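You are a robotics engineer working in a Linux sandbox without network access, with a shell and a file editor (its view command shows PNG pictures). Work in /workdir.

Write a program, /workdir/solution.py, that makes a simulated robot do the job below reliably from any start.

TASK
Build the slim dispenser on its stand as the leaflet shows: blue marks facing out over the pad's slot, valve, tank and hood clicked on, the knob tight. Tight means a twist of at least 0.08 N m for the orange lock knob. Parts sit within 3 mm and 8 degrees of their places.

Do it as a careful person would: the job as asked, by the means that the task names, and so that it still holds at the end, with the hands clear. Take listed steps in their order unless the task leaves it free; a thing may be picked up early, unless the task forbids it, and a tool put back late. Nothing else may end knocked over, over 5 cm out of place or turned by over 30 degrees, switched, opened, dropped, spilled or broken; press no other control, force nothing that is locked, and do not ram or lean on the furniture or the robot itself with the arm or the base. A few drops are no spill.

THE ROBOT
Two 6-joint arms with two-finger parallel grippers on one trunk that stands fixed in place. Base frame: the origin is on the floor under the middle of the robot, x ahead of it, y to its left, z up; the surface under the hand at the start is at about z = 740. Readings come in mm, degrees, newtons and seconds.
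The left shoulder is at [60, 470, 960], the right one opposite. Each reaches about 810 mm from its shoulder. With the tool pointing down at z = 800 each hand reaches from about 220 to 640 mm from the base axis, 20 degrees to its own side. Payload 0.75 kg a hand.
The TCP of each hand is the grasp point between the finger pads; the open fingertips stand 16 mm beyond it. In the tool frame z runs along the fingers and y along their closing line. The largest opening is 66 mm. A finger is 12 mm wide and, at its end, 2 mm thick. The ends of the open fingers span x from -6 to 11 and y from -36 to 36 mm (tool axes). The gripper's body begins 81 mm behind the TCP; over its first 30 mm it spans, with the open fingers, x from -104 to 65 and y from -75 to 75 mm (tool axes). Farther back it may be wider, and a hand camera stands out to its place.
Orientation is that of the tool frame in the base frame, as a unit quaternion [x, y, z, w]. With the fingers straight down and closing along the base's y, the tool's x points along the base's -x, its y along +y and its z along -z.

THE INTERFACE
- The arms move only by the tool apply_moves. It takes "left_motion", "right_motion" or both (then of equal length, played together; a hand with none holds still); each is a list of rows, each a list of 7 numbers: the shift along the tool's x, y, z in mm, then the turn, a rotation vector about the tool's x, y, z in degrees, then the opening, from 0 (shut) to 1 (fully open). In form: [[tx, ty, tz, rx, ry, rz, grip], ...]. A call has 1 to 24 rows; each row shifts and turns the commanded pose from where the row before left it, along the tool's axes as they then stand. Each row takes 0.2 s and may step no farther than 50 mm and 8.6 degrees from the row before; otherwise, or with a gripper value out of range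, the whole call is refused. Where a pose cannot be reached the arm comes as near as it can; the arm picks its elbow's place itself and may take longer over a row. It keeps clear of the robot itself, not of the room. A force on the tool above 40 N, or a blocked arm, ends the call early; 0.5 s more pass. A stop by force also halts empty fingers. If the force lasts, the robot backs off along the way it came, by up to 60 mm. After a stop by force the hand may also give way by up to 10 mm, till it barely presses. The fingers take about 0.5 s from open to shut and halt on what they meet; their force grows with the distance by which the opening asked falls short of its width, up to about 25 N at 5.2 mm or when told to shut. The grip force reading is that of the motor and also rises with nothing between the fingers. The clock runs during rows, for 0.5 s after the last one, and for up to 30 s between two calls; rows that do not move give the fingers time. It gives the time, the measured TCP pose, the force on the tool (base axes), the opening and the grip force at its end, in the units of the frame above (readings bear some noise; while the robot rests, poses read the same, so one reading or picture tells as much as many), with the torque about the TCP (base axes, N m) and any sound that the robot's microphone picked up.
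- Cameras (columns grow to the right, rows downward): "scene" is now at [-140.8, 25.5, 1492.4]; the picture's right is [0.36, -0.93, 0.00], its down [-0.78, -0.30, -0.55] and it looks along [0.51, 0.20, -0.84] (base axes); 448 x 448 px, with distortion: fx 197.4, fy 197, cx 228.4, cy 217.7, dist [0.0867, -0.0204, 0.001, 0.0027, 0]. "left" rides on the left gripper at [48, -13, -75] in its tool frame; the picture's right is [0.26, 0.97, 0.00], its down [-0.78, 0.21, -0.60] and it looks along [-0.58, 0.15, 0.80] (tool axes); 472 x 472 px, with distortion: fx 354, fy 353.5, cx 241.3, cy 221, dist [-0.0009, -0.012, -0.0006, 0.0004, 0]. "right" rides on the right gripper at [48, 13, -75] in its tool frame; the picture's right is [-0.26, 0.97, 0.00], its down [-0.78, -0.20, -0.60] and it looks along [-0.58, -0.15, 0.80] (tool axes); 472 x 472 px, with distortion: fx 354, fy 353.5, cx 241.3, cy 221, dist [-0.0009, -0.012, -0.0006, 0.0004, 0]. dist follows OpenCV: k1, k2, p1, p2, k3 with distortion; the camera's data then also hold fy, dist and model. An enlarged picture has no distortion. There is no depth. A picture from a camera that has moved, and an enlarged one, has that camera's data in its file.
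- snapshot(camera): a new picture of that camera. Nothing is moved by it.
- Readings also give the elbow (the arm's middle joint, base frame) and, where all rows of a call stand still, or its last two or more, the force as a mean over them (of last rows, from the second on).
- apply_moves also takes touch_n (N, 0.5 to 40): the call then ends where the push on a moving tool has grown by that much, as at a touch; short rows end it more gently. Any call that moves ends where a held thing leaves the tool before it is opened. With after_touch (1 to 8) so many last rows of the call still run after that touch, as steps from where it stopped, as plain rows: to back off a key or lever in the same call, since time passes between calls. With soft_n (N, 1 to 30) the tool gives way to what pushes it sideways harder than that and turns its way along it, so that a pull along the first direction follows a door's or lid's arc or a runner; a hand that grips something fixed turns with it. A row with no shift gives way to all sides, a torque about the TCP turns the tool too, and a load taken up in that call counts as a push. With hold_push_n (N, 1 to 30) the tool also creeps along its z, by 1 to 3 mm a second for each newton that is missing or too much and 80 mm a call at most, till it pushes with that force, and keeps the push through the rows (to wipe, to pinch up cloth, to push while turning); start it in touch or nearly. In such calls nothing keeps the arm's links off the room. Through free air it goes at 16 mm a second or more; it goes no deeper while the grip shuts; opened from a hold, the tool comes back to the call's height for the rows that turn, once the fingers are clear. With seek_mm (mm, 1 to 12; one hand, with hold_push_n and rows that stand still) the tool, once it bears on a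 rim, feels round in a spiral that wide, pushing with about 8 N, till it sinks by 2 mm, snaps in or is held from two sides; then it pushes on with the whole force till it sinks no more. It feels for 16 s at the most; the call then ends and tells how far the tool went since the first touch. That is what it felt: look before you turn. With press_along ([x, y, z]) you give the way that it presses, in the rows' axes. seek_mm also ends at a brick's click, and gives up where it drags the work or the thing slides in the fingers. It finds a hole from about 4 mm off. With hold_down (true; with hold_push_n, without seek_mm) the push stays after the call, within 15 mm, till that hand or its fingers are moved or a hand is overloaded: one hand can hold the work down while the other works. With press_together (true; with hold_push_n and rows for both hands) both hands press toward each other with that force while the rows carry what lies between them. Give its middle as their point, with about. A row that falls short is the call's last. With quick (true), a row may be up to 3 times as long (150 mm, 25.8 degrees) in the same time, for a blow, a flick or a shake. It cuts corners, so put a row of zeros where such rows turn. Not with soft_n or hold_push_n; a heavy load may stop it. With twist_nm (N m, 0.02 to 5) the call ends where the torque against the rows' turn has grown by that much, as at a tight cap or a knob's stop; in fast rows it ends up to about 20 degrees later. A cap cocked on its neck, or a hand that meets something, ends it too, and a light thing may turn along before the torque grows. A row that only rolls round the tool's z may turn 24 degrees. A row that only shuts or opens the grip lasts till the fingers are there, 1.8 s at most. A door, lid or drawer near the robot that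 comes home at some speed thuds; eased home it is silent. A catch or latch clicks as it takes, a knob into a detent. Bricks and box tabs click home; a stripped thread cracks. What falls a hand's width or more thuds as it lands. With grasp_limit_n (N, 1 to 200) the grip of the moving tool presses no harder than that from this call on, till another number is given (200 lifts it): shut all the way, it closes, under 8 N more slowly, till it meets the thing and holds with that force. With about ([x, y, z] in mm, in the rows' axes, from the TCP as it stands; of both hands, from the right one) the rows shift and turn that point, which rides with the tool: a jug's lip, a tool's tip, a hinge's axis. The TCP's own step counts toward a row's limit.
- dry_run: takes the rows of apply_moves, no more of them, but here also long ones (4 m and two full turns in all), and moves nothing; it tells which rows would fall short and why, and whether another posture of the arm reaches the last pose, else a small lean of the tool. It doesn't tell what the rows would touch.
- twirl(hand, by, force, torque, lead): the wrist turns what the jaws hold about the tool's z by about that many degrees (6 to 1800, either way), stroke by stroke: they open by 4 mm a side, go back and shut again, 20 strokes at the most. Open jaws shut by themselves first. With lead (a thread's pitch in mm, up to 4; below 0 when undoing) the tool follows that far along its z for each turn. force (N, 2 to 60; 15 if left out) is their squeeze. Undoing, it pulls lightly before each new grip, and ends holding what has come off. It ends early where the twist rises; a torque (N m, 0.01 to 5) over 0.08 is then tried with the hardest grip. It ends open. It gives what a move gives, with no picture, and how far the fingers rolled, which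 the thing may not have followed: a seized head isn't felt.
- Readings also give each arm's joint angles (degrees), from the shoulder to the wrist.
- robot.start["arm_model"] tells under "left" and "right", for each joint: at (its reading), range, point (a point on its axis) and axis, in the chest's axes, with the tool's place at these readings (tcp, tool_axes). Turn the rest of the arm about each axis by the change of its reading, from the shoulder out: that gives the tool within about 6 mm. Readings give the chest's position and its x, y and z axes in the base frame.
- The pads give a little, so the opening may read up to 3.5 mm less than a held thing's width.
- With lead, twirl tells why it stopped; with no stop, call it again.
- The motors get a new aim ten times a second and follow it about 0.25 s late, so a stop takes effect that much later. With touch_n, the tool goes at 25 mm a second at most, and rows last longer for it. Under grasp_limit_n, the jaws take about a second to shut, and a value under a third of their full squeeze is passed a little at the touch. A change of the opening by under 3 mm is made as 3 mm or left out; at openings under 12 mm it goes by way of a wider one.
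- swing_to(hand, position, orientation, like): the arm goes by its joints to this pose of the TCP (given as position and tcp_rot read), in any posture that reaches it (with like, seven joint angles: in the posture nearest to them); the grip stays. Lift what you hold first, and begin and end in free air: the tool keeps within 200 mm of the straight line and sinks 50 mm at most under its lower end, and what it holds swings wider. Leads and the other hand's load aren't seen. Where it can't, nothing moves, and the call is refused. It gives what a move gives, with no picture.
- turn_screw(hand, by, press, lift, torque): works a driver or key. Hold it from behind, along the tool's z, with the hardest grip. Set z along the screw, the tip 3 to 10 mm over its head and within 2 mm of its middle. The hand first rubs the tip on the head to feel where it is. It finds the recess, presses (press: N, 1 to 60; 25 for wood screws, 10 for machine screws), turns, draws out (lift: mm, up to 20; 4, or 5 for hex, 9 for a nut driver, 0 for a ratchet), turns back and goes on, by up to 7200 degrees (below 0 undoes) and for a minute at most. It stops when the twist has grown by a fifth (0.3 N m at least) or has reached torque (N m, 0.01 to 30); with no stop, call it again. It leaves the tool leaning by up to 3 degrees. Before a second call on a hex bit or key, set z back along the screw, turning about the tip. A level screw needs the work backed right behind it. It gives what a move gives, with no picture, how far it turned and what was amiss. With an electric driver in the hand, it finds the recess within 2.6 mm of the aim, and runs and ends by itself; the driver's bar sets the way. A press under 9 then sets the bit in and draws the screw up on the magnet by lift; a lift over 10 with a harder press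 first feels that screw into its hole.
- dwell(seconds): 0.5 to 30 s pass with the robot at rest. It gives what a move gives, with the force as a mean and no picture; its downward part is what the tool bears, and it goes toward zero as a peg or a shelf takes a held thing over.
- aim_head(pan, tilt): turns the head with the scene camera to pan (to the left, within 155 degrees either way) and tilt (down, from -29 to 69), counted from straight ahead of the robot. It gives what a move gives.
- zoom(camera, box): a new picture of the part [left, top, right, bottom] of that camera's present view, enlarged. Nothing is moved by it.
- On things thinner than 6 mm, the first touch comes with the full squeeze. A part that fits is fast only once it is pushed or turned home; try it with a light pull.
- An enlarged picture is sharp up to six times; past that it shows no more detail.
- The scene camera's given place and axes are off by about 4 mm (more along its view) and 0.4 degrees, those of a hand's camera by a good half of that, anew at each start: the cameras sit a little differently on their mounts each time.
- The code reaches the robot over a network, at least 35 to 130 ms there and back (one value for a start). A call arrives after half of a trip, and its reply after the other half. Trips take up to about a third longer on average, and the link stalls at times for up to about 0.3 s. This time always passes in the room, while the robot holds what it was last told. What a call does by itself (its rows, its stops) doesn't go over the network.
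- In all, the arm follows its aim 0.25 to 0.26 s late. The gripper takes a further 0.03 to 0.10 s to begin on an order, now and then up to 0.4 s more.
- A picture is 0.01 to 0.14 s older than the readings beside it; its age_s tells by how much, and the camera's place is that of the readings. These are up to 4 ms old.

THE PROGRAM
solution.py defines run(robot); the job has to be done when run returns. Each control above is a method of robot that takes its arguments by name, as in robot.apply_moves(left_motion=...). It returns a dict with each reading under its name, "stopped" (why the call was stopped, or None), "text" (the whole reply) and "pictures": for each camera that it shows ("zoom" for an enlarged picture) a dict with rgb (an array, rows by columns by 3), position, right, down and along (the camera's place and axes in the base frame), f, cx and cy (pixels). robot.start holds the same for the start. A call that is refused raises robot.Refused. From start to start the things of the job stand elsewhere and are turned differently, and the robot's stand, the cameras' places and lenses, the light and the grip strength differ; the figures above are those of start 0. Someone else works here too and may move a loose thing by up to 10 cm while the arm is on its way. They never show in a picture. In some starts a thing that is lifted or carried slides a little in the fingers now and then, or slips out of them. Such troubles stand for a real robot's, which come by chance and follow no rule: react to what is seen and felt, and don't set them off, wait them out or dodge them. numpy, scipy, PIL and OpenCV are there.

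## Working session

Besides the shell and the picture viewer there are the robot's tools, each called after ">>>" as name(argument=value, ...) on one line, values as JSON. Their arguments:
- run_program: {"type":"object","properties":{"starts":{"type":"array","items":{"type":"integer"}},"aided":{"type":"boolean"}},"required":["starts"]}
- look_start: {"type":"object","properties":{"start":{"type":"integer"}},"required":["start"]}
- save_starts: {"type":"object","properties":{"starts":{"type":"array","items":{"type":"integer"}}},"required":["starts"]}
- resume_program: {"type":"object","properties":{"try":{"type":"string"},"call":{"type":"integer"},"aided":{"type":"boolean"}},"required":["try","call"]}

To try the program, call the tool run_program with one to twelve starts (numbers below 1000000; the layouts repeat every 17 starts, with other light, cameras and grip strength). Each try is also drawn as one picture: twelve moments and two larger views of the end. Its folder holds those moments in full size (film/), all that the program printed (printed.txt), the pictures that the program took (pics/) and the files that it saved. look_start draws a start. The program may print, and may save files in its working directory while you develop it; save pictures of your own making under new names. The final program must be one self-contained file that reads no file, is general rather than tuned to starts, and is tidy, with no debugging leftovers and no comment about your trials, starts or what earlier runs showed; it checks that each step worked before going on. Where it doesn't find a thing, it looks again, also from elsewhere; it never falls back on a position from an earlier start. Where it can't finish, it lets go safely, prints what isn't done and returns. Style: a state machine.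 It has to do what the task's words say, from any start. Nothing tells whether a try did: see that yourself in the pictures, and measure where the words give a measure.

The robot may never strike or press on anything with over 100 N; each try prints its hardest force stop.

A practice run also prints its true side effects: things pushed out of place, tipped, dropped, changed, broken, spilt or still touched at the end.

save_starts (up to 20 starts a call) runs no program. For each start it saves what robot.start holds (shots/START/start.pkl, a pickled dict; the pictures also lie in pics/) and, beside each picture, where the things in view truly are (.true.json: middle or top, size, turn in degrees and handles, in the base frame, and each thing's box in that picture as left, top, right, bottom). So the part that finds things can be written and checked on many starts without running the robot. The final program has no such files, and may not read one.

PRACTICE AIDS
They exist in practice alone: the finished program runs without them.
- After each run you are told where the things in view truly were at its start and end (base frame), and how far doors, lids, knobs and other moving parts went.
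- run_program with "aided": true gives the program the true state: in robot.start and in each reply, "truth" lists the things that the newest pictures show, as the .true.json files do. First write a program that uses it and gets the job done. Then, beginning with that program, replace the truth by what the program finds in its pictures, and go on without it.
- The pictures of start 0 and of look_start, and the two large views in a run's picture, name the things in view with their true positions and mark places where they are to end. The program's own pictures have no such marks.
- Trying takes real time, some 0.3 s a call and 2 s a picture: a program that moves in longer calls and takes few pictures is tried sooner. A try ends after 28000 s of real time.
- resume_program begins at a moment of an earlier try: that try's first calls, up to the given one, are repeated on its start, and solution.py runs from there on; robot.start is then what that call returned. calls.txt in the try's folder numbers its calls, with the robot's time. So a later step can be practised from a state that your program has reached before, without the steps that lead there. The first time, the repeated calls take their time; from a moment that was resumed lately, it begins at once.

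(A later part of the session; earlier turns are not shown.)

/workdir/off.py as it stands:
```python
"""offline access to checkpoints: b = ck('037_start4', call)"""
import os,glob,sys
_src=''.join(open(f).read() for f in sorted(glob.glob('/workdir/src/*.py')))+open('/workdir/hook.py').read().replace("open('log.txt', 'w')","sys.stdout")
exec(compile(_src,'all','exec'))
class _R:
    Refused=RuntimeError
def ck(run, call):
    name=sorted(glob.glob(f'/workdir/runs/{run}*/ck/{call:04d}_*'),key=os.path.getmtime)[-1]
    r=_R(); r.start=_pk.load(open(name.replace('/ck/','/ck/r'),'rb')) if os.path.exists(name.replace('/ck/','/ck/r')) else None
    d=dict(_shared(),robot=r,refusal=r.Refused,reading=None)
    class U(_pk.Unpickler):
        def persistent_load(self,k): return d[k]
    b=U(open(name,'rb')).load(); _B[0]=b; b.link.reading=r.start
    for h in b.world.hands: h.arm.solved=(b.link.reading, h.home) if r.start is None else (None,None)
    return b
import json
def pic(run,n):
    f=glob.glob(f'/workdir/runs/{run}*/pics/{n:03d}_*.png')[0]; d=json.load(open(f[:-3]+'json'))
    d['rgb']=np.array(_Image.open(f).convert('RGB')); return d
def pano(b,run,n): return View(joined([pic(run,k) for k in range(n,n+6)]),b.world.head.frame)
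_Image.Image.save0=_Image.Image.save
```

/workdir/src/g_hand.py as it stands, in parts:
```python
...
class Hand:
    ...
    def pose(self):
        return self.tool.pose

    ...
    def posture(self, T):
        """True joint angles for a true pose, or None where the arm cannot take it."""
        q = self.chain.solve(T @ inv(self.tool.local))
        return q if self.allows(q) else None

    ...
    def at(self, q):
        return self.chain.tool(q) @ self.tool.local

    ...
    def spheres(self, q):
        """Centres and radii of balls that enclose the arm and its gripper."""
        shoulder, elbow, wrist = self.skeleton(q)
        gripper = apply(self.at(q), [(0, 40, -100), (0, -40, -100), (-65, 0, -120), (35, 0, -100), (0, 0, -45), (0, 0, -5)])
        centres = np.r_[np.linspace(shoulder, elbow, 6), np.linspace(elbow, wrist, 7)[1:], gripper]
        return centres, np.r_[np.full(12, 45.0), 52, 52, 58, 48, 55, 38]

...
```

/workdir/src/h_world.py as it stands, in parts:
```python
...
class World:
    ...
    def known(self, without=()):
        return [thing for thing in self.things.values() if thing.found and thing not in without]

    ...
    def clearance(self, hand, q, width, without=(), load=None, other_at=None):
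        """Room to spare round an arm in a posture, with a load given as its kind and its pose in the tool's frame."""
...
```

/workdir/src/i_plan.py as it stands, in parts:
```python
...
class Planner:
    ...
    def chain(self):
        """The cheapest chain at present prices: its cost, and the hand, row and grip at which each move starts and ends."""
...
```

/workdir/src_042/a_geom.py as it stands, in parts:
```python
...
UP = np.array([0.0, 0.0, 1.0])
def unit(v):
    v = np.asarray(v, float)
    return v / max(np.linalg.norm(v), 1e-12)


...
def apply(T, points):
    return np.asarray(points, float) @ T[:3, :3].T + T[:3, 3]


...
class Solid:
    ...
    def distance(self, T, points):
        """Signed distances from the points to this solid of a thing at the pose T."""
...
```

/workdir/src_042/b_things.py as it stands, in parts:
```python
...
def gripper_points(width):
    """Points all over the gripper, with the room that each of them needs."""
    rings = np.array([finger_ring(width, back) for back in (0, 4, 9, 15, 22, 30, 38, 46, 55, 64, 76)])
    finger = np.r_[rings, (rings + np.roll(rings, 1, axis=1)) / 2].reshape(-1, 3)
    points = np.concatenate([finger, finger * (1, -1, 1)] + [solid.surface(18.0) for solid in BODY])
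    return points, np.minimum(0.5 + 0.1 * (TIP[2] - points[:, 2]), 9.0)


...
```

>>> run_program(starts=[38,44,45,46], aided=true)

```text
start 38: the program ran to its end; ended at 1026 s after 815 calls; force stops 0; side effects: none; picture: runs/046_start38/film.png
truly, at the start (base frame, mm): white nozzle middle [330.0, -211.0, 760.0], turned 49.0 degrees; blue pump middle [325.0, -100.0, 784.0], turned -90.0 degrees; grey push pad middle [435.0, -55.0, 775.0], turned -90.0 degrees; yellow strainer middle [293.0, 27.0, 758.0], turned -18.0 degrees; red valve middle [325.0, -150.0, 776.0], turned -90.0 degrees; dispenser tank body middle [340.0, 264.0, 768.0], turned 67.0 degrees; tank hood middle [306.0, 119.0, 757.0], turned 44.0 degrees; orange lock knob middle [465.0, 206.0, 747.0], turned -160.0 degrees; dispenser leaflet middle [639.0, 90.0, 873.0], turned -90.0 degrees
truly, at the end (base frame, mm): grey push pad middle [379.0, 90.0, 807.0], turned -90.0 degrees; yellow strainer middle [420.0, 90.0, 919.0], turned -61.0 degrees; dispenser tank body middle [420.0, 90.0, 852.0], turned -91.0 degrees; tank hood middle [420.0, 90.0, 935.0], turned 89.0 degrees; orange lock knob middle [420.0, 90.0, 950.0], turned -114.0 degrees; blue cartridge middle [400.0, 570.0, 772.0], turned -90.0 degrees; chrome push cap middle [440.0, 740.0, 861.0], turned -90.0 degrees
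truly, parts that move: light switch rocker turns from -7 (shut) to 7 (open) degrees: 7 at the start, 7 to 7 on the way, 7 at the end
The dispenser is built.
snaps 5 pops 2 unheard 0 twists [0.11, 0.14] strokes 16 2
SETBACKS | approach:the tank is not where it was

start 44: the program ran to its end; ended at 1291 s after 1089 calls; force stops 0; side effects: none; picture: runs/046_start44/film.png
truly, at the start (base frame, mm): white nozzle middle [342.0, -18.0, 749.0], turned -72.0 degrees; blue pump middle [325.0, -200.0, 784.0], turned -90.0 degrees; grey push pad middle [435.0, -155.0, 775.0], turned -90.0 degrees; yellow strainer middle [303.0, -1.0, 758.0], turned -166.0 degrees; red valve middle [325.0, -250.0, 776.0], turned -90.0 degrees; dispenser tank body middle [429.0, 86.0, 768.0], turned 3.0 degrees; tank hood middle [327.0, 317.0, 757.0], turned -164.0 degrees; orange lock knob middle [320.0, 105.0, 747.0], turned 150.0 degrees; dispenser leaflet middle [621.0, -13.0, 873.0], turned -90.0 degrees; blue cartridge middle [400.0, 470.0, 772.0], turned -90.0 degrees
truly, at the end (base frame, mm): white nozzle middle [421.0, -10.0, 782.0], turned 90.0 degrees; grey push pad middle [379.0, -10.0, 808.0], turned -90.0 degrees; yellow strainer middle [420.0, -10.0, 919.0], turned 59.0 degrees; dispenser tank body middle [420.0, -10.0, 852.0], turned -91.0 degrees; tank hood middle [420.0, -10.0, 935.0], turned -91.0 degrees; orange lock knob middle [420.0, -10.0, 950.0], turned -85.0 degrees; chrome push cap middle [440.0, 640.0, 861.0], turned -90.0 degrees; blue cartridge middle [400.0, 470.0, 772.0], turned -90.0 degrees; push tap leaflet middle [638.0, 640.0, 873.0], turned -90.0 degrees
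truly, parts that move: light switch rocker turns from -7 (shut) to 7 (open) degrees: 7 at the start, 7 to 7 on the way, 7 at the end
The dispenser is built.
snaps 7 pops 4 unheard 0 twists [0.13, 0.13] strokes 20 2
SETBACKS | slid nozzle 0.56>0.71 2mm | carry:the tank faces the wrong way | carry:the strainer slipped out | insert:the strainer does not go in

start 45: the program ran to its end; ended at 1165 s after 1007 calls; force stops 0; side effects: none; picture: runs/046_start45/film.png
truly, at the start (base frame, mm): white nozzle middle [545.0, -143.0, 760.0], turned 88.0 degrees; blue pump middle [375.0, -250.0, 784.0], turned -90.0 degrees; grey push pad middle [485.0, -205.0, 775.0], turned -90.0 degrees; yellow strainer middle [405.0, -155.0, 758.0], turned -65.0 degrees; red valve middle [375.0, -300.0, 776.0], turned -90.0 degrees; dispenser tank body middle [341.0, 50.0, 768.0], turned -78.0 degrees; tank hood middle [573.0, 224.0, 757.0], turned 52.0 degrees; orange lock knob middle [477.0, 91.0, 747.0], turned -106.0 degrees; dispenser leaflet middle [689.0, -60.0, 873.0], turned -90.0 degrees; blue cartridge middle [450.0, 420.0, 772.0], turned -90.0 degrees
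truly, at the end (base frame, mm): grey push pad middle [429.0, -60.0, 807.0], turned -90.0 degrees; dispenser tank body middle [470.0, -60.0, 852.0], turned -91.0 degrees; tank hood middle [470.0, -60.0, 935.0], turned 90.0 degrees; orange lock knob middle [470.0, -60.0, 950.0], turned -80.0 degrees; chrome push cap middle [490.0, 590.0, 861.0], turned -90.0 degrees; blue cartridge middle [450.0, 420.0, 772.0], turned -90.0 degrees
truly, parts that move: light switch rocker turns from -7 (shut) to 7 (open) degrees: 7 at the start, 7 to 7 on the way, 7 at the end
The dispenser is built.
snaps 5 pops 2 unheard 0 twists [0.09, 0.11, 0.14, 0.13] strokes 21 4
SETBACKS | slid nozzle 0.47>0.64 2mm | grasp:the fingers missed the tank | slid strainer 0.48>0.56 2mm | insert:the hood does not go in

start 46: the program ran to its end; ended at 1122 s after 826 calls; force stops 0; side effects: none; picture: runs/046_start46/film.png
truly, at the start (base frame, mm): white nozzle middle [385.0, 29.0, 760.0], turned -54.0 degrees; blue pump middle [375.0, -100.0, 784.0], turned -90.0 degrees; grey push pad middle [485.0, -55.0, 775.0], turned -90.0 degrees; yellow strainer middle [293.0, 82.0, 758.0], turned -106.0 degrees; red valve middle [375.0, -150.0, 776.0], turned -90.0 degrees; dispenser tank body middle [467.0, 187.0, 768.0], turned 12.0 degrees; tank hood middle [325.0, 230.0, 757.0], turned -51.0 degrees; orange lock knob middle [448.0, 282.0, 747.0], turned -150.0 degrees; dispenser leaflet middle [695.0, 79.0, 873.0], turned -89.0 degrees; blue cartridge middle [450.0, 570.0, 772.0], turned -90.0 degrees
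truly, at the end (base frame, mm): grey push pad middle [429.0, 90.0, 807.0], turned -90.0 degrees; dispenser tank body middle [470.0, 90.0, 852.0], turned -91.0 degrees; tank hood middle [470.0, 90.0, 935.0], turned -91.0 degrees; orange lock knob middle [470.0, 90.0, 950.0], turned -71.0 degrees; blue cartridge middle [450.0, 570.0, 772.0], turned -90.0 degrees; chrome push cap middle [490.0, 740.0, 861.0], turned -90.0 degrees
truly, parts that move: light switch rocker turns from -7 (shut) to 7 (open) degrees: 7 at the start, 7 to 7 on the way, 7 at the end
The dispenser is built.
snaps 5 pops 2 unheard 0 twists [0.11, 0.11, 0.14, 0.16] strokes 18 4
SETBACKS | grasp:the fingers missed the tank | carry:the tank faces the wrong way | slid tank 0.54>0.63 4mm | slid strainer 0.53>0.61 1mm | slid strainer 0.53>0.67 3mm
```

>>> run_program(starts=[47,48,49,50], aided=true)

```text
start 47: the program ran to its end; ended at 1093 s after 800 calls; force stops 0; side effects: none; picture: runs/047_start47/film.png
truly, at the start (base frame, mm): white nozzle middle [401.0, 98.0, 760.0], turned 37.0 degrees; blue pump middle [375.0, -250.0, 784.0], turned -90.0 degrees; grey push pad middle [485.0, -205.0, 775.0], turned -90.0 degrees; yellow strainer middle [327.0, 112.0, 758.0], turned 143.0 degrees; red valve middle [375.0, -300.0, 776.0], turned -90.0 degrees; dispenser tank body middle [509.0, 171.0, 768.0], turned -54.0 degrees; tank hood middle [324.0, 209.0, 757.0], turned 133.0 degrees; orange lock knob middle [496.0, 45.0, 747.0], turned 81.0 degrees; blue cartridge middle [450.0, 420.0, 772.0], turned -90.0 degrees; dispenser leaflet middle [689.0, -60.0, 873.0], turned -90.0 degrees
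truly, at the end (base frame, mm): white nozzle middle [471.0, -60.0, 782.0], turned 20.0 degrees; grey push pad middle [429.0, -60.0, 807.0], turned -91.0 degrees; yellow strainer middle [470.0, -60.0, 919.0], turned 124.0 degrees; dispenser tank body middle [470.0, -60.0, 852.0], turned -91.0 degrees; tank hood middle [470.0, -60.0, 935.0], turned -91.0 degrees; orange lock knob middle [470.0, -60.0, 950.0], turned 159.0 degrees; chrome push cap middle [490.0, 590.0, 861.0], turned -90.0 degrees; blue cartridge middle [450.0, 420.0, 772.0], turned -90.0 degrees
truly, parts that move: light switch rocker turns from -7 (shut) to 7 (open) degrees: 7 at the start, 7 to 7 on the way, 7 at the end
The dispenser is built.
snaps 4 pops 1 unheard 0 twists [0.12, 0.12] strokes 19 2
SETBACKS | grasp:the nozzle is not where it was | grasp:the fingers missed the tank | slid pad 0.53>0.66 1mm

start 48: the program ran to its end; ended at 1148 s after 881 calls; force stops 0; side effects: none; picture: runs/047_start48/film.png
truly, at the start (base frame, mm): white nozzle middle [383.0, 85.0, 760.0], turned -67.0 degrees; blue pump middle [375.0, -150.0, 784.0], turned -90.0 degrees; grey push pad middle [485.0, -105.0, 775.0], turned -90.0 degrees; yellow strainer middle [376.0, 188.0, 758.0], turned 66.0 degrees; red valve middle [375.0, -200.0, 776.0], turned -90.0 degrees; dispenser tank body middle [501.0, 142.0, 768.0], turned 159.0 degrees; tank hood middle [426.0, 355.0, 757.0], turned 118.0 degrees; orange lock knob middle [480.0, 260.0, 747.0], turned 73.0 degrees
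truly, at the end (base frame, mm): white nozzle middle [470.0, 39.0, 782.0], turned -37.0 degrees; grey push pad middle [429.0, 40.0, 807.0], turned -90.0 degrees; yellow strainer middle [469.0, 40.0, 919.0], turned 9.0 degrees; dispenser tank body middle [470.0, 40.0, 852.0], turned -91.0 degrees; tank hood middle [470.0, 40.0, 935.0], turned 89.0 degrees; orange lock knob middle [470.0, 40.0, 950.0], turned 171.0 degrees; blue cartridge middle [450.0, 520.0, 772.0], turned -90.0 degrees; chrome push cap middle [490.0, 690.0, 861.0], turned -90.0 degrees
truly, parts that move: light switch rocker turns from -7 (shut) to 7 (open) degrees: 7 at the start, 7 to 7 on the way, 7 at the end
The dispenser is built.
snaps 6 pops 3 unheard 0 twists [0.06, 0.07, 0.07, 0.11, 0.11] strokes 23 5
SETBACKS | insert:the hood does not go in

start 49: the program ran to its end; ended at 485 s after 423 calls; force stops 0; side effects: none; picture: runs/047_start49/film.png
truly, at the start (base frame, mm): white nozzle middle [420.0, -96.0, 760.0], turned 105.0 degrees; blue pump middle [375.0, -150.0, 784.0], turned -90.0 degrees; grey push pad middle [485.0, -105.0, 775.0], turned -90.0 degrees; yellow strainer middle [370.0, 196.0, 758.0], turned -91.0 degrees; red valve middle [375.0, -200.0, 776.0], turned -90.0 degrees; dispenser tank body middle [332.0, 41.0, 768.0], turned 60.0 degrees; tank hood middle [663.0, 275.0, 757.0], turned 18.0 degrees; orange lock knob middle [453.0, 245.0, 747.0], turned -69.0 degrees; dispenser leaflet middle [668.0, -1.0, 873.0], turned -86.0 degrees
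truly, at the end (base frame, mm): white nozzle middle [470.0, 41.0, 782.0], turned -158.0 degrees; grey push pad middle [429.0, 40.0, 807.0], turned -90.0 degrees; yellow strainer middle [470.0, 40.0, 919.0], turned 168.0 degrees; dispenser tank body middle [470.0, 40.0, 852.0], turned -90.0 degrees; tank hood middle [717.0, 312.0, 757.0], turned 20.0 degrees; orange lock knob middle [453.0, 245.0, 747.0], turned -69.0 degrees; blue cartridge middle [450.0, 520.0, 772.0], turned -90.0 degrees; dispenser leaflet middle [668.0, -1.0, 873.0], turned -86.0 degrees; push tap leaflet middle [689.0, 690.0, 873.0], turned -90.0 degrees; chrome push cap middle [490.0, 690.0, 861.0], turned -90.0 degrees
truly, parts that move: light switch rocker turns from -7 (shut) to 7 (open) degrees: 7 at the start, 7 to 7 on the way, 7 at the end
Not fitted: hood, knob; no clear way for the left arm.
snaps 2 pops 0 unheard 0 twists [] strokes 0 0
SETBACKS | slid strainer 0.55>0.63 3mm | approach:the hood is not where it was | survey:no clear way for the left arm | survey:no clear way for the left arm | survey:no clear way for the left arm | survey:no clear way for the left arm | survey:no clear way for the left arm | survey:no clear way for the left arm | survey:no clear way for the left arm | survey:no clear way for the left arm | survey:no clear way for the left arm | survey:no clear way for the left arm | survey:no clear way for the left arm | survey:no clear way for the left arm | survey:no clear way for the left arm

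start 50: the program ran to its end; ended at 1018 s after 738 calls; force stops 0; side effects: none; picture: runs/047_start50/film.png
truly, at the start (base frame, mm): white nozzle middle [315.0, -231.0, 760.0], turned -178.0 degrees; blue pump middle [375.0, -150.0, 784.0], turned -90.0 degrees; grey push pad middle [485.0, -105.0, 775.0], turned -90.0 degrees; yellow strainer middle [386.0, 269.0, 758.0], turned 108.0 degrees; red valve middle [375.0, -200.0, 776.0], turned -90.0 degrees; dispenser tank body middle [341.0, 92.0, 768.0], turned -71.0 degrees; tank hood middle [587.0, 337.0, 757.0], turned 4.0 degrees; orange lock knob middle [448.0, 133.0, 747.0], turned 141.0 degrees; dispenser leaflet middle [659.0, 33.0, 873.0], turned -98.0 degrees
truly, at the end (base frame, mm): grey push pad middle [429.0, 40.0, 807.0], turned -90.0 degrees; yellow strainer middle [469.0, 40.0, 919.0], turned 2.0 degrees; dispenser tank body middle [470.0, 40.0, 852.0], turned -91.0 degrees; tank hood middle [470.0, 40.0, 935.0], turned 89.0 degrees; orange lock knob middle [470.0, 40.0, 950.0], turned -130.0 degrees; blue cartridge middle [450.0, 520.0, 772.0], turned -90.0 degrees; chrome push cap middle [490.0, 690.0, 861.0], turned -90.0 degrees
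truly, parts that move: light switch rocker turns from -7 (shut) to 7 (open) degrees: 7 at the start, 7 to 7 on the way, 7 at the end
The dispenser is built.
snaps 6 pops 3 unheard 0 twists [0.09, 0.11, 0.09, 0.13, 0.09, 0.14] strokes 23 6
SETBACKS | slid nozzle 0.47>0.58 1mm | grasp:the tank is not where it was | slid strainer 0.48>0.60 1mm
```

```bash
cd /workdir && grep -n "APPROACH hood" -A22 runs/047_start49/log.txt | cut -c1-170; ls runs/047_start49/ck | grep -v ^r | tail -4
```

```text
676:APPROACH hood left 56 35 2.9 seat cpu78 #420
677-  t481 l1 at[ 290.2  472.9 1050.1] lag[-0.8  1.7  2.6  1.2 -0.1  0.6] F[ 1.8 -0.9  0.9] w65.9    
678-  t485 l16 at[643.3 317.7 818.6] lag[ 2.6 -1.2  3.8  0.6 -0.9 -0.5] F[-4.2  0.3  1.3] w65.9    
679-   TRUE  hood(717, 312, 757, 0)
680-      155 False hood s=0.12 p=0.83 v=1.00 d=[-0.4  0.8  1.2 -0.4 -0.1 -1.2]  at[663.9 270.4 757. ]
681-SETBACK the hood is not where it was
682-RECOVER cpu78 #423
683-SURVEY cpu78 #423
684-SETBACK no clear way for the left arm
685-RECOVER cpu79 #423
686-SURVEY cpu79 #423
687-SETBACK no clear way for the left arm
688-RECOVER cpu79 #423
689-SURVEY cpu79 #423
690-SETBACK no clear way for the left arm
691-RECOVER cpu80 #423
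692-SURVEY cpu80 #423
693-SETBACK no clear way for the left arm
694-RECOVER cpu80 #423
695-SURVEY cpu80 #423
696-SETBACK no clear way for the left arm
697-RECOVER cpu81 #423
698-SURVEY cpu81 #423
0420_approach_hood.pkl
0420_plan_hood.pkl
0423_recover_hood.pkl
0423_survey_hood.pkl
```

```bash
cd /workdir && cat > t28.py <<'E'
from off import *
b=ck('047_start49',423); w=b.world; h=w.hands[0]
print(h.q,h.home,[(t.name,t.middle) for t in w.known()])
def parts(q):
    T=h.at(q); pts,needs=gripper_points(h.width); c,r=h.spheres(q); pts=np.r_[apply(T,pts),c[5:12]]; needs=np.r_[needs,r[5:12]]
    d={t.name:min((s.distance(t.pose,pts)-needs).min() for s in t.kind.solids) for t in w.known()}; n=min(d,key=d.get)
    return f'{n}{d[n]:.0f}/{w.clearance(h,q,h.width):.0f}'
print(parts(h.q))
T=h.pose; inward=unit((h.chain.shoulder - T[:3, 3]) * (1, 1, 0))
for up in (40,90,150,230,300):
    for back in (0,.4*up,up,2*up):
        q=h.posture(pose(inward*back+UP*up)@T)
        print(up,back,q if q is None else [parts(h.q+s*(q-h.q)) for s in (.1,.25,.5,1)])
print([parts(h.q+s*(h.home-h.q)) for s in np.linspace(0,1,12)])
E
python t28.py
```

```text
[  5.   52.6  58.8  37.4  60.3 -83.6] [ -0.  -23.9 115.3   0.   88.6  -0.1] [('stand', array([473.6,  36.8, 765.7])), ('rack', array([ 371.7, -153. ,  757.2])), ('holder', array([ 482.1, -108.8,  750.1])), ('leaflet', array([646.6,  -9.1, 875.2])), ('nozzle', array([468.3,  37. , 781.2])), ('pump', array([468.4,  37. , 811.7])), ('valve', array([468.4,  36.7, 831.6])), ('tank', array([468.6,  36.5, 852.1])), ('pad', array([426.8,  37. , 807.1])), ('strainer', array([468.1,  36.5, 918.8])), ('knob', array([452.8, 242. , 747. ])), ('neighbour', array([578.4, 685.9, 873.6]))]
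neighbour17/17
40 0 ['neighbour17/17', 'neighbour17/17', 'neighbour17/17', 'neighbour20/20']
40 16.0 ['neighbour17/17', 'neighbour16/16', 'neighbour17/17', 'neighbour25/25']
40 40 ['neighbour16/16', 'neighbour15/15', 'neighbour19/19', 'neighbour35/35']
40 80 ['neighbour15/15', 'neighbour16/16', 'neighbour26/26', 'neighbour54/50']
90 0 ['neighbour17/17', 'neighbour18/18', 'neighbour21/21', 'neighbour36/36']
90 36.0 ['neighbour16/16', 'neighbour17/17', 'neighbour27/27', 'neighbour51/50']
90 90 ['neighbour15/15', 'neighbour20/20', 'neighbour37/37', 'neighbour84/50']
90 180 ['neighbour14/14', 'neighbour26/26', 'neighbour56/50', 'neighbour121/50']
150 0 ['neighbour18/18', 'neighbour19/19', 'neighbour28/28', 'neighbour57/50']
150 60.0 ['neighbour16/16', 'neighbour22/22', 'neighbour41/41', 'neighbour91/50']
150 150 ['neighbour15/15', 'neighbour30/30', 'neighbour61/50', 'neighbour160/50']
150 300 ['neighbour17/17', 'neighbour40/40', 'neighbour118/50', 'neighbour164/50']
230 0 None
230 92.0 ['neighbour17/17', 'neighbour30/30', 'neighbour60/50', 'neighbour154/50']
230 230 ['neighbour18/18', 'neighbour41/41', 'neighbour108/50', 'neighbour234/50']
230 460 ['neighbour10/10', 'neighbour79/50', 'neighbour180/50', 'neighbour246/8']
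300 0 None
300 120.0 ['neighbour18/18', 'neighbour36/36', 'neighbour78/50', 'neighbour213/50']
300 300 ['neighbour21/21', 'neighbour54/50', 'neighbour152/50', 'neighbour283/50']
300 600 None
['neighbour17/17', 'neighbour21/21', 'neighbour41/41', 'neighbour76/50', 'neighbour107/50', 'neighbour143/50', 'neighbour183/50', 'neighbour193/50', 'neighbour207/50', 'neighbour203/50', 'neighbour200/50', 'neighbour202/50']
```

```bash
cd /workdir && wc -l src/*.py && cat src/h_world.py && cat t28.py && cat off.py && cat ed.py && cat mk.sh
```

```text
   229 src/a_geom.py
   162 src/b_things.py
   326 src/c_vision.py
    71 src/d_kin.py
   166 src/e_arm.py
   139 src/f_belief.py
   180 src/g_hand.py
   277 src/h_world.py
   272 src/i_plan.py
   477 src/k_build.py
  2299 total


# --------------------------------------------------------------------------- the bench as the robot knows it

SEEN = 0.45                             # a fit with this score confirms a thing where it was expected
FOUND = 0.55                            # and with this one a thing that was searched for, or one that is easily mistaken
MISTAKABLE = ('stand', 'pad')
SLIDING = np.diag([7, 1, 7, 2, 8, 2]) ** 2              # how a part may shift between the pads, in the tool's axes
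TRUNK = Solid((200, 700), 0, 828, (-28, 0))


class World:
    def __init__(self, robot):
        self.link, self.belief = Link(robot), Belief()
        self.hands = [Hand(self.link, self.belief, side) for side in ('left', 'right')]
        kinds = dict(FIXTURES, **PARTS, neighbour=NEIGHBOUR)
        self.things = {name: Thing(self.belief, name, kind) for name, kind in kinds.items()}
        self.stand = self.things['stand']
        self.head = self.outline = None

    def other(self, hand):
        return self.hands[hand is self.hands[0]]

    def known(self, without=()):
        return [thing for thing in self.things.values() if thing.found and thing not in without]

    def blockers(self, lens_frame, without=()):
        return [(thing.shape, thing.pose) for thing in self.known(without)] + [
            blocker for hand in self.hands for blocker in hand.blockers(lens_frame is hand.camera)]

    # ----------------------------------------------------------------------- looking

    def match(self, view, frame, shape, blockers, doubt, guesses=()):
        """The best fit of a shape near to where its frame is believed to be, or to other guesses. It counts in its
        favour that much of the shape shows, and against it that it lies far off."""
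        T, middle = frame.pose, apply(frame.pose, shape.middle)
        cover = 2 * self.belief.between(frame, view.frame, middle)[1] + doubt
        reach = 3 * np.sqrt(np.linalg.eigvalsh(cover[:3, :3])[-1])
        fits = [Fit(view, shape, T, cover, T, blockers, (12, 8, 6, 4, 2, 2))]
        for guess in [T, *guesses]:
            sight = apply(guess, shape.middle) - view.eye
            for _, ray in slide(view, shape, guess, reach, blockers, 3 if guess is T else 1):
                aside = np.linalg.norm(np.cross(ray, unit(apply(fits[0].pose, shape.middle) - view.eye))) * view.f
                if aside > 3 or guess is not T:
                    start = pose(ray * np.linalg.norm(sight) - sight) @ guess
                    fits.append(Fit(view, shape, start, cover, T, blockers, (9, 6, 4, 3, 2, 2)))

        def evidence(fit):
            step = change(shape, T, fit.pose)
            return (fit.likeness - 0.3) * np.sqrt(fit.share_seen + 0.01) - 0.004 * step @ np.linalg.solve(cover, step)

        return max(fits, key=evidence)

    def rematch(self, view, part, blockers, fit):
        """A better fit of a held part, if there is one that has it slid or tipped between the pads."""
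        tool, ray = part.parent.pose, unit(part.middle - view.eye)
        ways = lever(part.middle - apply(tool, TIP)) @ np.kron(np.eye(2), tool[:3, :3])
        guesses = [changed(part.shape, part.pose, np.r_[ray * mm, 0, 0, 0] + ways[:, 4] * degrees)
                   for mm in (-6, 0, 6, 12, 18) for degrees in (-8, 0, 8)]
        slid = self.match(view, part, part.shape, blockers, ways @ SLIDING @ ways.T, guesses)
        if slid.likeness < max(fit.likeness + 0.08, FOUND) or slid.share_seen < 0.6 * fit.share_seen:
            return fit
        part.loosen(ways @ SLIDING @ ways.T, part.middle)
        return slid

    def observe(self, view, thing):
        """Measures a thing in a view. True where it shows, False where it is missing, None where one can't tell."""
        blockers = self.blockers(view.frame, [thing])
        trace = Trace(view, thing.shape, thing.pose, blockers)
        if trace.share_seen < 0.15 or len(trace.points) < 15:
            return None
        fit = self.match(view, thing, thing.shape, blockers, spread(0.5, 0.5))
        if any(hand.held is thing for hand in self.hands) and fit.likeness < max(FOUND, thing.scores.get(view.frame, 0) - 0.1):
            fit = self.rematch(view, thing, blockers, fit)
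        if fit.likeness < (FOUND if thing.name in MISTAKABLE else SEEN) or fit.share_seen < 0.12:
            thing.misses += trace.share_seen > 0.5
            return False if trace.share_seen > 0.5 else None
        thing.misses, thing.scores[view.frame] = 0, fit.likeness
        self.belief.absorb(thing, view, thing.shape, fit)
        self.check_mark(view, thing, blockers)
        return True

    def check_mark(self, view, thing, blockers):
        """Turns the idea of a thing round where its blue mark proves to be on the other side. Glare can hide a mark,
        so one that has been seen is not doubted again."""
        if thing.name not in MARKS or thing.marked:
            return
        blue, squarely = [], unit(thing.middle - view.eye) @ thing.pose[:3, 0] > 0.3
        for T in (thing.pose, thing.pose @ spin(z=180)):
            points = apply(T, MARKS[thing.name])
            uv = view.project(points)[0]
            seen = view.within(uv) & ~blocked(view.eye, points, blockers) & (unit(points[0] - view.eye) @ T[:3, 0] > 0.12)
            blue.append(agreement(view.colours(uv[seen]), 'blue', 1.0).mean() if seen.sum() > 4 else np.nan)
        thing.marked = blue[0] > 0.6 or blue[1] > 0.6
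        if (blue[0] < 0.1 and squarely) or blue[1] > 0.6:
            thing.put(thing.pose @ spin(z=180), spread(2.0, 2.0), thing.parent)

    def look(self, lens, things, focus=None):
        """Takes a picture of the things, or of the points in focus, and measures them in it, the best seen first."""
        for hand in self.hands:
            hand.drift()
        doubt = max(np.linalg.eigvalsh(self.belief.between(t, lens.frame, t.middle)[1][:3, :3])[-1] for t in things)
        view = lens.view(np.concatenate([t.corners for t in things]) if focus is None else focus, 4 + 2.5 * np.sqrt(doubt))
        shown = {t: len(Trace(view, t.shape, t.pose, self.blockers(view.frame, [t]), 8.0).points) for t in things}
        seen = {thing: self.observe(view, thing) for thing in sorted(things, key=shown.get, reverse=True)}
        return seen[things[0]]

    def gauge(self, hand):
        """Finds how the hand's camera sits, from where the fingers show in it."""
        for width in (24, 60):
            hand.arm.set_opening(width)
            shape = finger_shape(hand.width)
            view = hand.lens.view(apply(hand.pose, shape.points[shape.points[:, 2] > -22]), 8)
            fit = self.match(view, hand.tool, shape, (), spread(0.5, 0.5))
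            if fit.likeness > SEEN:
                self.belief.absorb(hand.tool, view, shape, fit)

    # ----------------------------------------------------------------------- finding things

    def panorama(self, pan=6):
        """A sharp picture of the whole bench from the head."""
        if self.head is None:
            self.link.call('aim_head', pan=pan, tilt=48)
            picture = self.link.snapshot('scene')
            frame = Frame(self.belief, camera_of(picture), None, np.diag([3, 3, 6, 0.35, 0.35, 0.35]) ** 2)
            self.head = Lens(self.link, 'scene', picture, frame)
        side = self.head.size // 5 + 1
        corners = [np.array([u, v]) * side + self.head.size // 2 for v in (-1, 0) for u in (-1.5, -0.5, 0.5)]
        return View(joined([self.link.zoom('scene', [*c, *(c + side)]) for c in corners]), self.head.frame)

    def inset(self, places):
        """How far places lie inside this work place's part of the bench."""
        along = np.roll(self.outline, -1, axis=0) - self.outline
        inward = along[:, ::-1] * (-1, 1) / np.linalg.norm(along, axis=1)[:, None]
        inward *= np.sign(np.einsum('ij,ij->i', self.outline.mean(0) - self.outline, inward))[:, None]
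        inside = (places[..., :2] @ inward.T - np.einsum('ij,ij->i', self.outline, inward)).min(-1)
        if not self.stand.found:
            return np.minimum(inside, 900 - np.hypot(places[..., 0], places[..., 1]))
        return np.minimum(inside, ((330, 440) - apply(inv(self.stand.pose), places)[..., :2]).min(-1))

    def vacant(self, place):
        return min(self.inset(place), self.spare(place)) > 0

    def adopt(self, view, thing, fit, shape=None):
        """Starts a thing anew from a fit that a search gave."""
        if fit is None or merit(fit) < FOUND:
            return False
        thing.put(fit.pose, lying_cover(20.0, 15.0))
        thing.marked = False
        self.belief.absorb(thing, view, shape or thing.shape, fit)
        self.check_mark(view, thing, self.blockers(view.frame, [thing]))
        return True

    def seek(self, view, thing, kind=None):
        """Searches a view for a thing on the table, in its usual rest first."""
        kind, blockers = kind or thing.kind, self.blockers(view.frame, [thing])
        fits = hunt(view, kind, kind.rests[:kind.usual], self.vacant, blockers)[:1]
        if not fits or merit(fits[0]) < 0.7:
            fits += hunt(view, kind, kind.rests[kind.usual:], self.vacant, blockers)[:1]
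        best = max(fits, key=merit, default=None)
        if self.adopt(view, thing, best, kind.shape) or best is None or merit(best) < 0.25:
            return thing.found
        if self.adopt(view, thing, propped(view, kind.shape, best.pose, blockers), kind.shape):
            thing.loosen(spread(2.0, 2.0), thing.middle)
        return thing.found

    def seek_fixtures(self, view):
        if not self.stand.found:
            self.outline = table_outline(view)
            if not self.seek(view, self.stand):
                return
            self.things['neighbour'].put(self.stand.pose, spread(0, 0), self.stand)
        leaflet = self.things['leaflet']
        if not leaflet.found:
            starts = [self.stand.pose @ shift(200) @ spin(z=yaw) for yaw in range(-15, 16, 5)]
            fit = best_placed(view, leaflet.shape, starts, 130, self.blockers(view.frame), (20, 12, 7, 4, 2))
            if fit and fit.score > 0.3:
                leaflet.put(fit.pose, spread(0, 0), self.stand)
        for name, stored in STORED.items():
            fixture = self.things[name]
            if not fixture.found and self.seek(view, fixture, loaded(name)):
                for part, T in stored.items():
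                    self.things[part].put(fixture.pose @ T, spread(0.5, 1.0), fixture)

    def seek_on_seat(self, view, part):
        part.put(self.stand.pose @ part.kind.seat, spread(2.5, 2.0), self.stand)
        fit = self.match(view, part, part.shape, self.blockers(view.frame, [part]), spread(0.5, 0.5))
        part.found = merit(fit) > FOUND
        if part.found:
            self.belief.absorb(part, view, part.shape, fit)
        return part.found

    def search(self, view, names, due=None):
        """Checks these parts in a view and searches it for those that are not where they were. The one that is due
        may also be on its seat."""
        self.seek_fixtures(view)
        parts = sorted((self.things[name] for name in names), key=lambda part: -part.shape.radius)
        for part in parts:
            part.found = part.found and self.observe(view, part) is not False
        for part in parts:
            if self.stand.found and not part.found and not (part is due and self.seek_on_seat(view, part)):
                self.seek(view, part)

    # ----------------------------------------------------------------------- keeping clear

    def spare(self, points, without=(), needs=0.0):
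        """The room that each point has to spare from the things on the bench, counted up to 50 mm."""
        flat = points.reshape(-1, 3)
        least = np.full(len(flat), 50.0) + needs
        for thing in self.known(without):
            near = np.nonzero(np.linalg.norm(flat - thing.middle, axis=1) < thing.shape.radius + least + 5)[0]
            for solid in thing.kind.solids if len(near) else ():
                least[near] = np.minimum(least[near], solid.distance(thing.pose, flat[near]))
        return (least - needs).reshape(points.shape[:-1])

    def clearance(self, hand, q, width, without=(), load=None, other_at=None):
        """Room to spare round an arm in a posture, with a load given as its kind and its pose in the tool's frame."""
        T = hand.at(q)
        points, needs = gripper_points(width)
        centres, radii = hand.spheres(q)
        points, needs = np.r_[apply(T, points), centres[5:12]], np.r_[needs, radii[5:12]]
        if load:
            points, needs = np.r_[points, apply(T @ load[1], load[0].surface)], np.r_[needs, np.zeros(len(load[0].surface))]
        spare = min(self.spare(points, without, needs).min(), (points[:, 2] - needs).min() - TABLE)
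        other = self.other(hand)
        far_centres, far_radii = other.spheres(other.q if other_at is None else other_at)
        apart = (np.linalg.norm(centres[:, None] - far_centres, axis=2) - radii[:, None] - far_radii).min() - 15
        base = apply(T, gripper_points(width)[0]) - hand.chain.shoulder
        own = np.hypot(np.hypot(base[:, 0], base[:, 1]), np.maximum(base[:, 2], 0)).min() - 125
        return min(spare, apart, own, (TRUNK.distance(np.eye(4), points) - needs).min())

    def route(self, hand, goal):
        """Postures that lead to the goal with room to spare, by the shortest of the ways tried."""
        start, held = hand.q, hand.held
        without, load = [held], held and (held.kind, held.local)
        ends = [(hand.at(q)[:3, 3], self.clearance(hand, q, hand.width, without, load)) for q in (start, goal)]

        def passable(a, b):
            shares = np.linspace(0, 1, 2 * len(hand.arm.sweep(a, b, 50.0)) + 1)[1:]
            for share in sorted(shares, key=lambda s: s * 7 % 1):
                q = a + share * (b - a)
                wanted = min([18.0] + [spare - 1.5 + 0.15 * np.linalg.norm(hand.at(q)[:3, 3] - at) for at, spare in ends])
                if self.clearance(hand, q, hand.width, without, load) < wanted:
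                    return False
            return True

        def over(q):
            T = hand.at(q)
            inward = unit((hand.chain.shoulder - T[:3, 3]) * (1, 1, 0))
            lifted = [hand.posture(pose(inward * back + UP * up) @ T) for up in (40, 90, 150, 230, 300) for back in (0, 0.4 * up, up)]
            return [q] + [p for p in lifted if p is not None]

        def length(postures):
            return sum(np.abs((b - a) * (1, 1.5, 1, 0.2, 0.3, 0.1)).sum() for a, b in zip(postures, postures[1:]))

        ways = [[start, a, *via, b, goal] for a in over(start) for b in over(goal) for via in ([], [hand.home])]
        legs = {}
        for way in sorted(ways, key=length):
            pairs = [(a, b) for a, b in zip(way, way[1:]) if a is not b]
            for a, b in sorted(pairs, key=lambda pair: (legs.get((id(pair[0]), id(pair[1])), True), length(pair))):
                if (id(a), id(b)) not in legs:
                    legs[id(a), id(b)] = passable(a, b)
                if not legs[id(a), id(b)]:
                    break
            else:
                return [b for _, b in pairs]
        raise Setback('no clear way for the %s arm' % hand.side)

    def travel(self, hand, T):
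        goal = hand.posture(T)
        if goal is None:
            raise Setback('a pose lies out of reach')
        hand.swing(self.route(hand, goal))

    def park(self, hand):
        if np.abs(hand.q - hand.home).max() > 8:
            hand.swing(self.route(hand, hand.home))
from off import *
b=ck('047_start49',423); w=b.world; h=w.hands[0]
print(h.q,h.home,[(t.name,t.middle) for t in w.known()])
def parts(q):
    T=h.at(q); pts,needs=gripper_points(h.width); c,r=h.spheres(q); pts=np.r_[apply(T,pts),c[5:12]]; needs=np.r_[needs,r[5:12]]
    d={t.name:min((s.distance(t.pose,pts)-needs).min() for s in t.kind.solids) for t in w.known()}; n=min(d,key=d.get)
    return f'{n}{d[n]:.0f}/{w.clearance(h,q,h.width):.0f}'
print(parts(h.q))
T=h.pose; inward=unit((h.chain.shoulder - T[:3, 3]) * (1, 1, 0))
for up in (40,90,150,230,300):
    for back in (0,.4*up,up,2*up):
        q=h.posture(pose(inward*back+UP*up)@T)
        print(up,back,q if q is None else [parts(h.q+s*(q-h.q)) for s in (.1,.25,.5,1)])
print([parts(h.q+s*(h.home-h.q)) for s in np.linspace(0,1,12)])
"""offline access to checkpoints: b = ck('037_start4', call)"""
import os,glob,sys
_src=''.join(open(f).read() for f in sorted(glob.glob('/workdir/src/*.py')))+open('/workdir/hook.py').read().replace("open('log.txt', 'w')","sys.stdout")
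exec(compile(_src,'all','exec'))
class _R:
    Refused=RuntimeError
def ck(run, call):
    name=sorted(glob.glob(f'/workdir/runs/{run}*/ck/{call:04d}_*'),key=os.path.getmtime)[-1]
    r=_R(); r.start=_pk.load(open(name.replace('/ck/','/ck/r'),'rb')) if os.path.exists(name.replace('/ck/','/ck/r')) else None
    d=dict(_shared(),robot=r,refusal=r.Refused,reading=None)
    class U(_pk.Unpickler):
        def persistent_load(self,k): return d[k]
    b=U(open(name,'rb')).load(); _B[0]=b; b.link.reading=r.start
    for h in b.world.hands: h.arm.solved=(b.link.reading, h.home) if r.start is None else (None,None)
    return b
import json
def pic(run,n):
    f=glob.glob(f'/workdir/runs/{run}*/pics/{n:03d}_*.png')[0]; d=json.load(open(f[:-3]+'json'))
    d['rgb']=np.array(_Image.open(f).convert('RGB')); return d
def pano(b,run,n): return View(joined([pic(run,k) for k in range(n,n+6)]),b.world.head.frame)
_Image.Image.save0=_Image.Image.save
def sub(path, old, new):
    path='/workdir/'+(path if '.' in path else __import__('glob').glob('/workdir/src/'+path+'*')[0][9:])
    s=open(path).read(); assert s.count(old)==1,(path,old[:60],s.count(old)); open(path,'w').write(s.replace(old,new))
def cut(path, start, end, new):
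    """replaces from start up to (not including) end"""
    path='/workdir/'+(path if '.' in path else __import__('glob').glob('/workdir/src/'+path+'*')[0][9:])
    s=open(path).read(); assert s.count(start)==1,(path,start,s.count(start)); i=s.index(start); j=s.index(end,i+1) if end else len(s); open(path,'w').write(s[:i]+new+s[j:])
#!/bin/bash
# mk.sh [extra files]: builds solution.py with the development hook
cat src/*.py hook.py "$@" > solution.py && python -m py_compile solution.py
```

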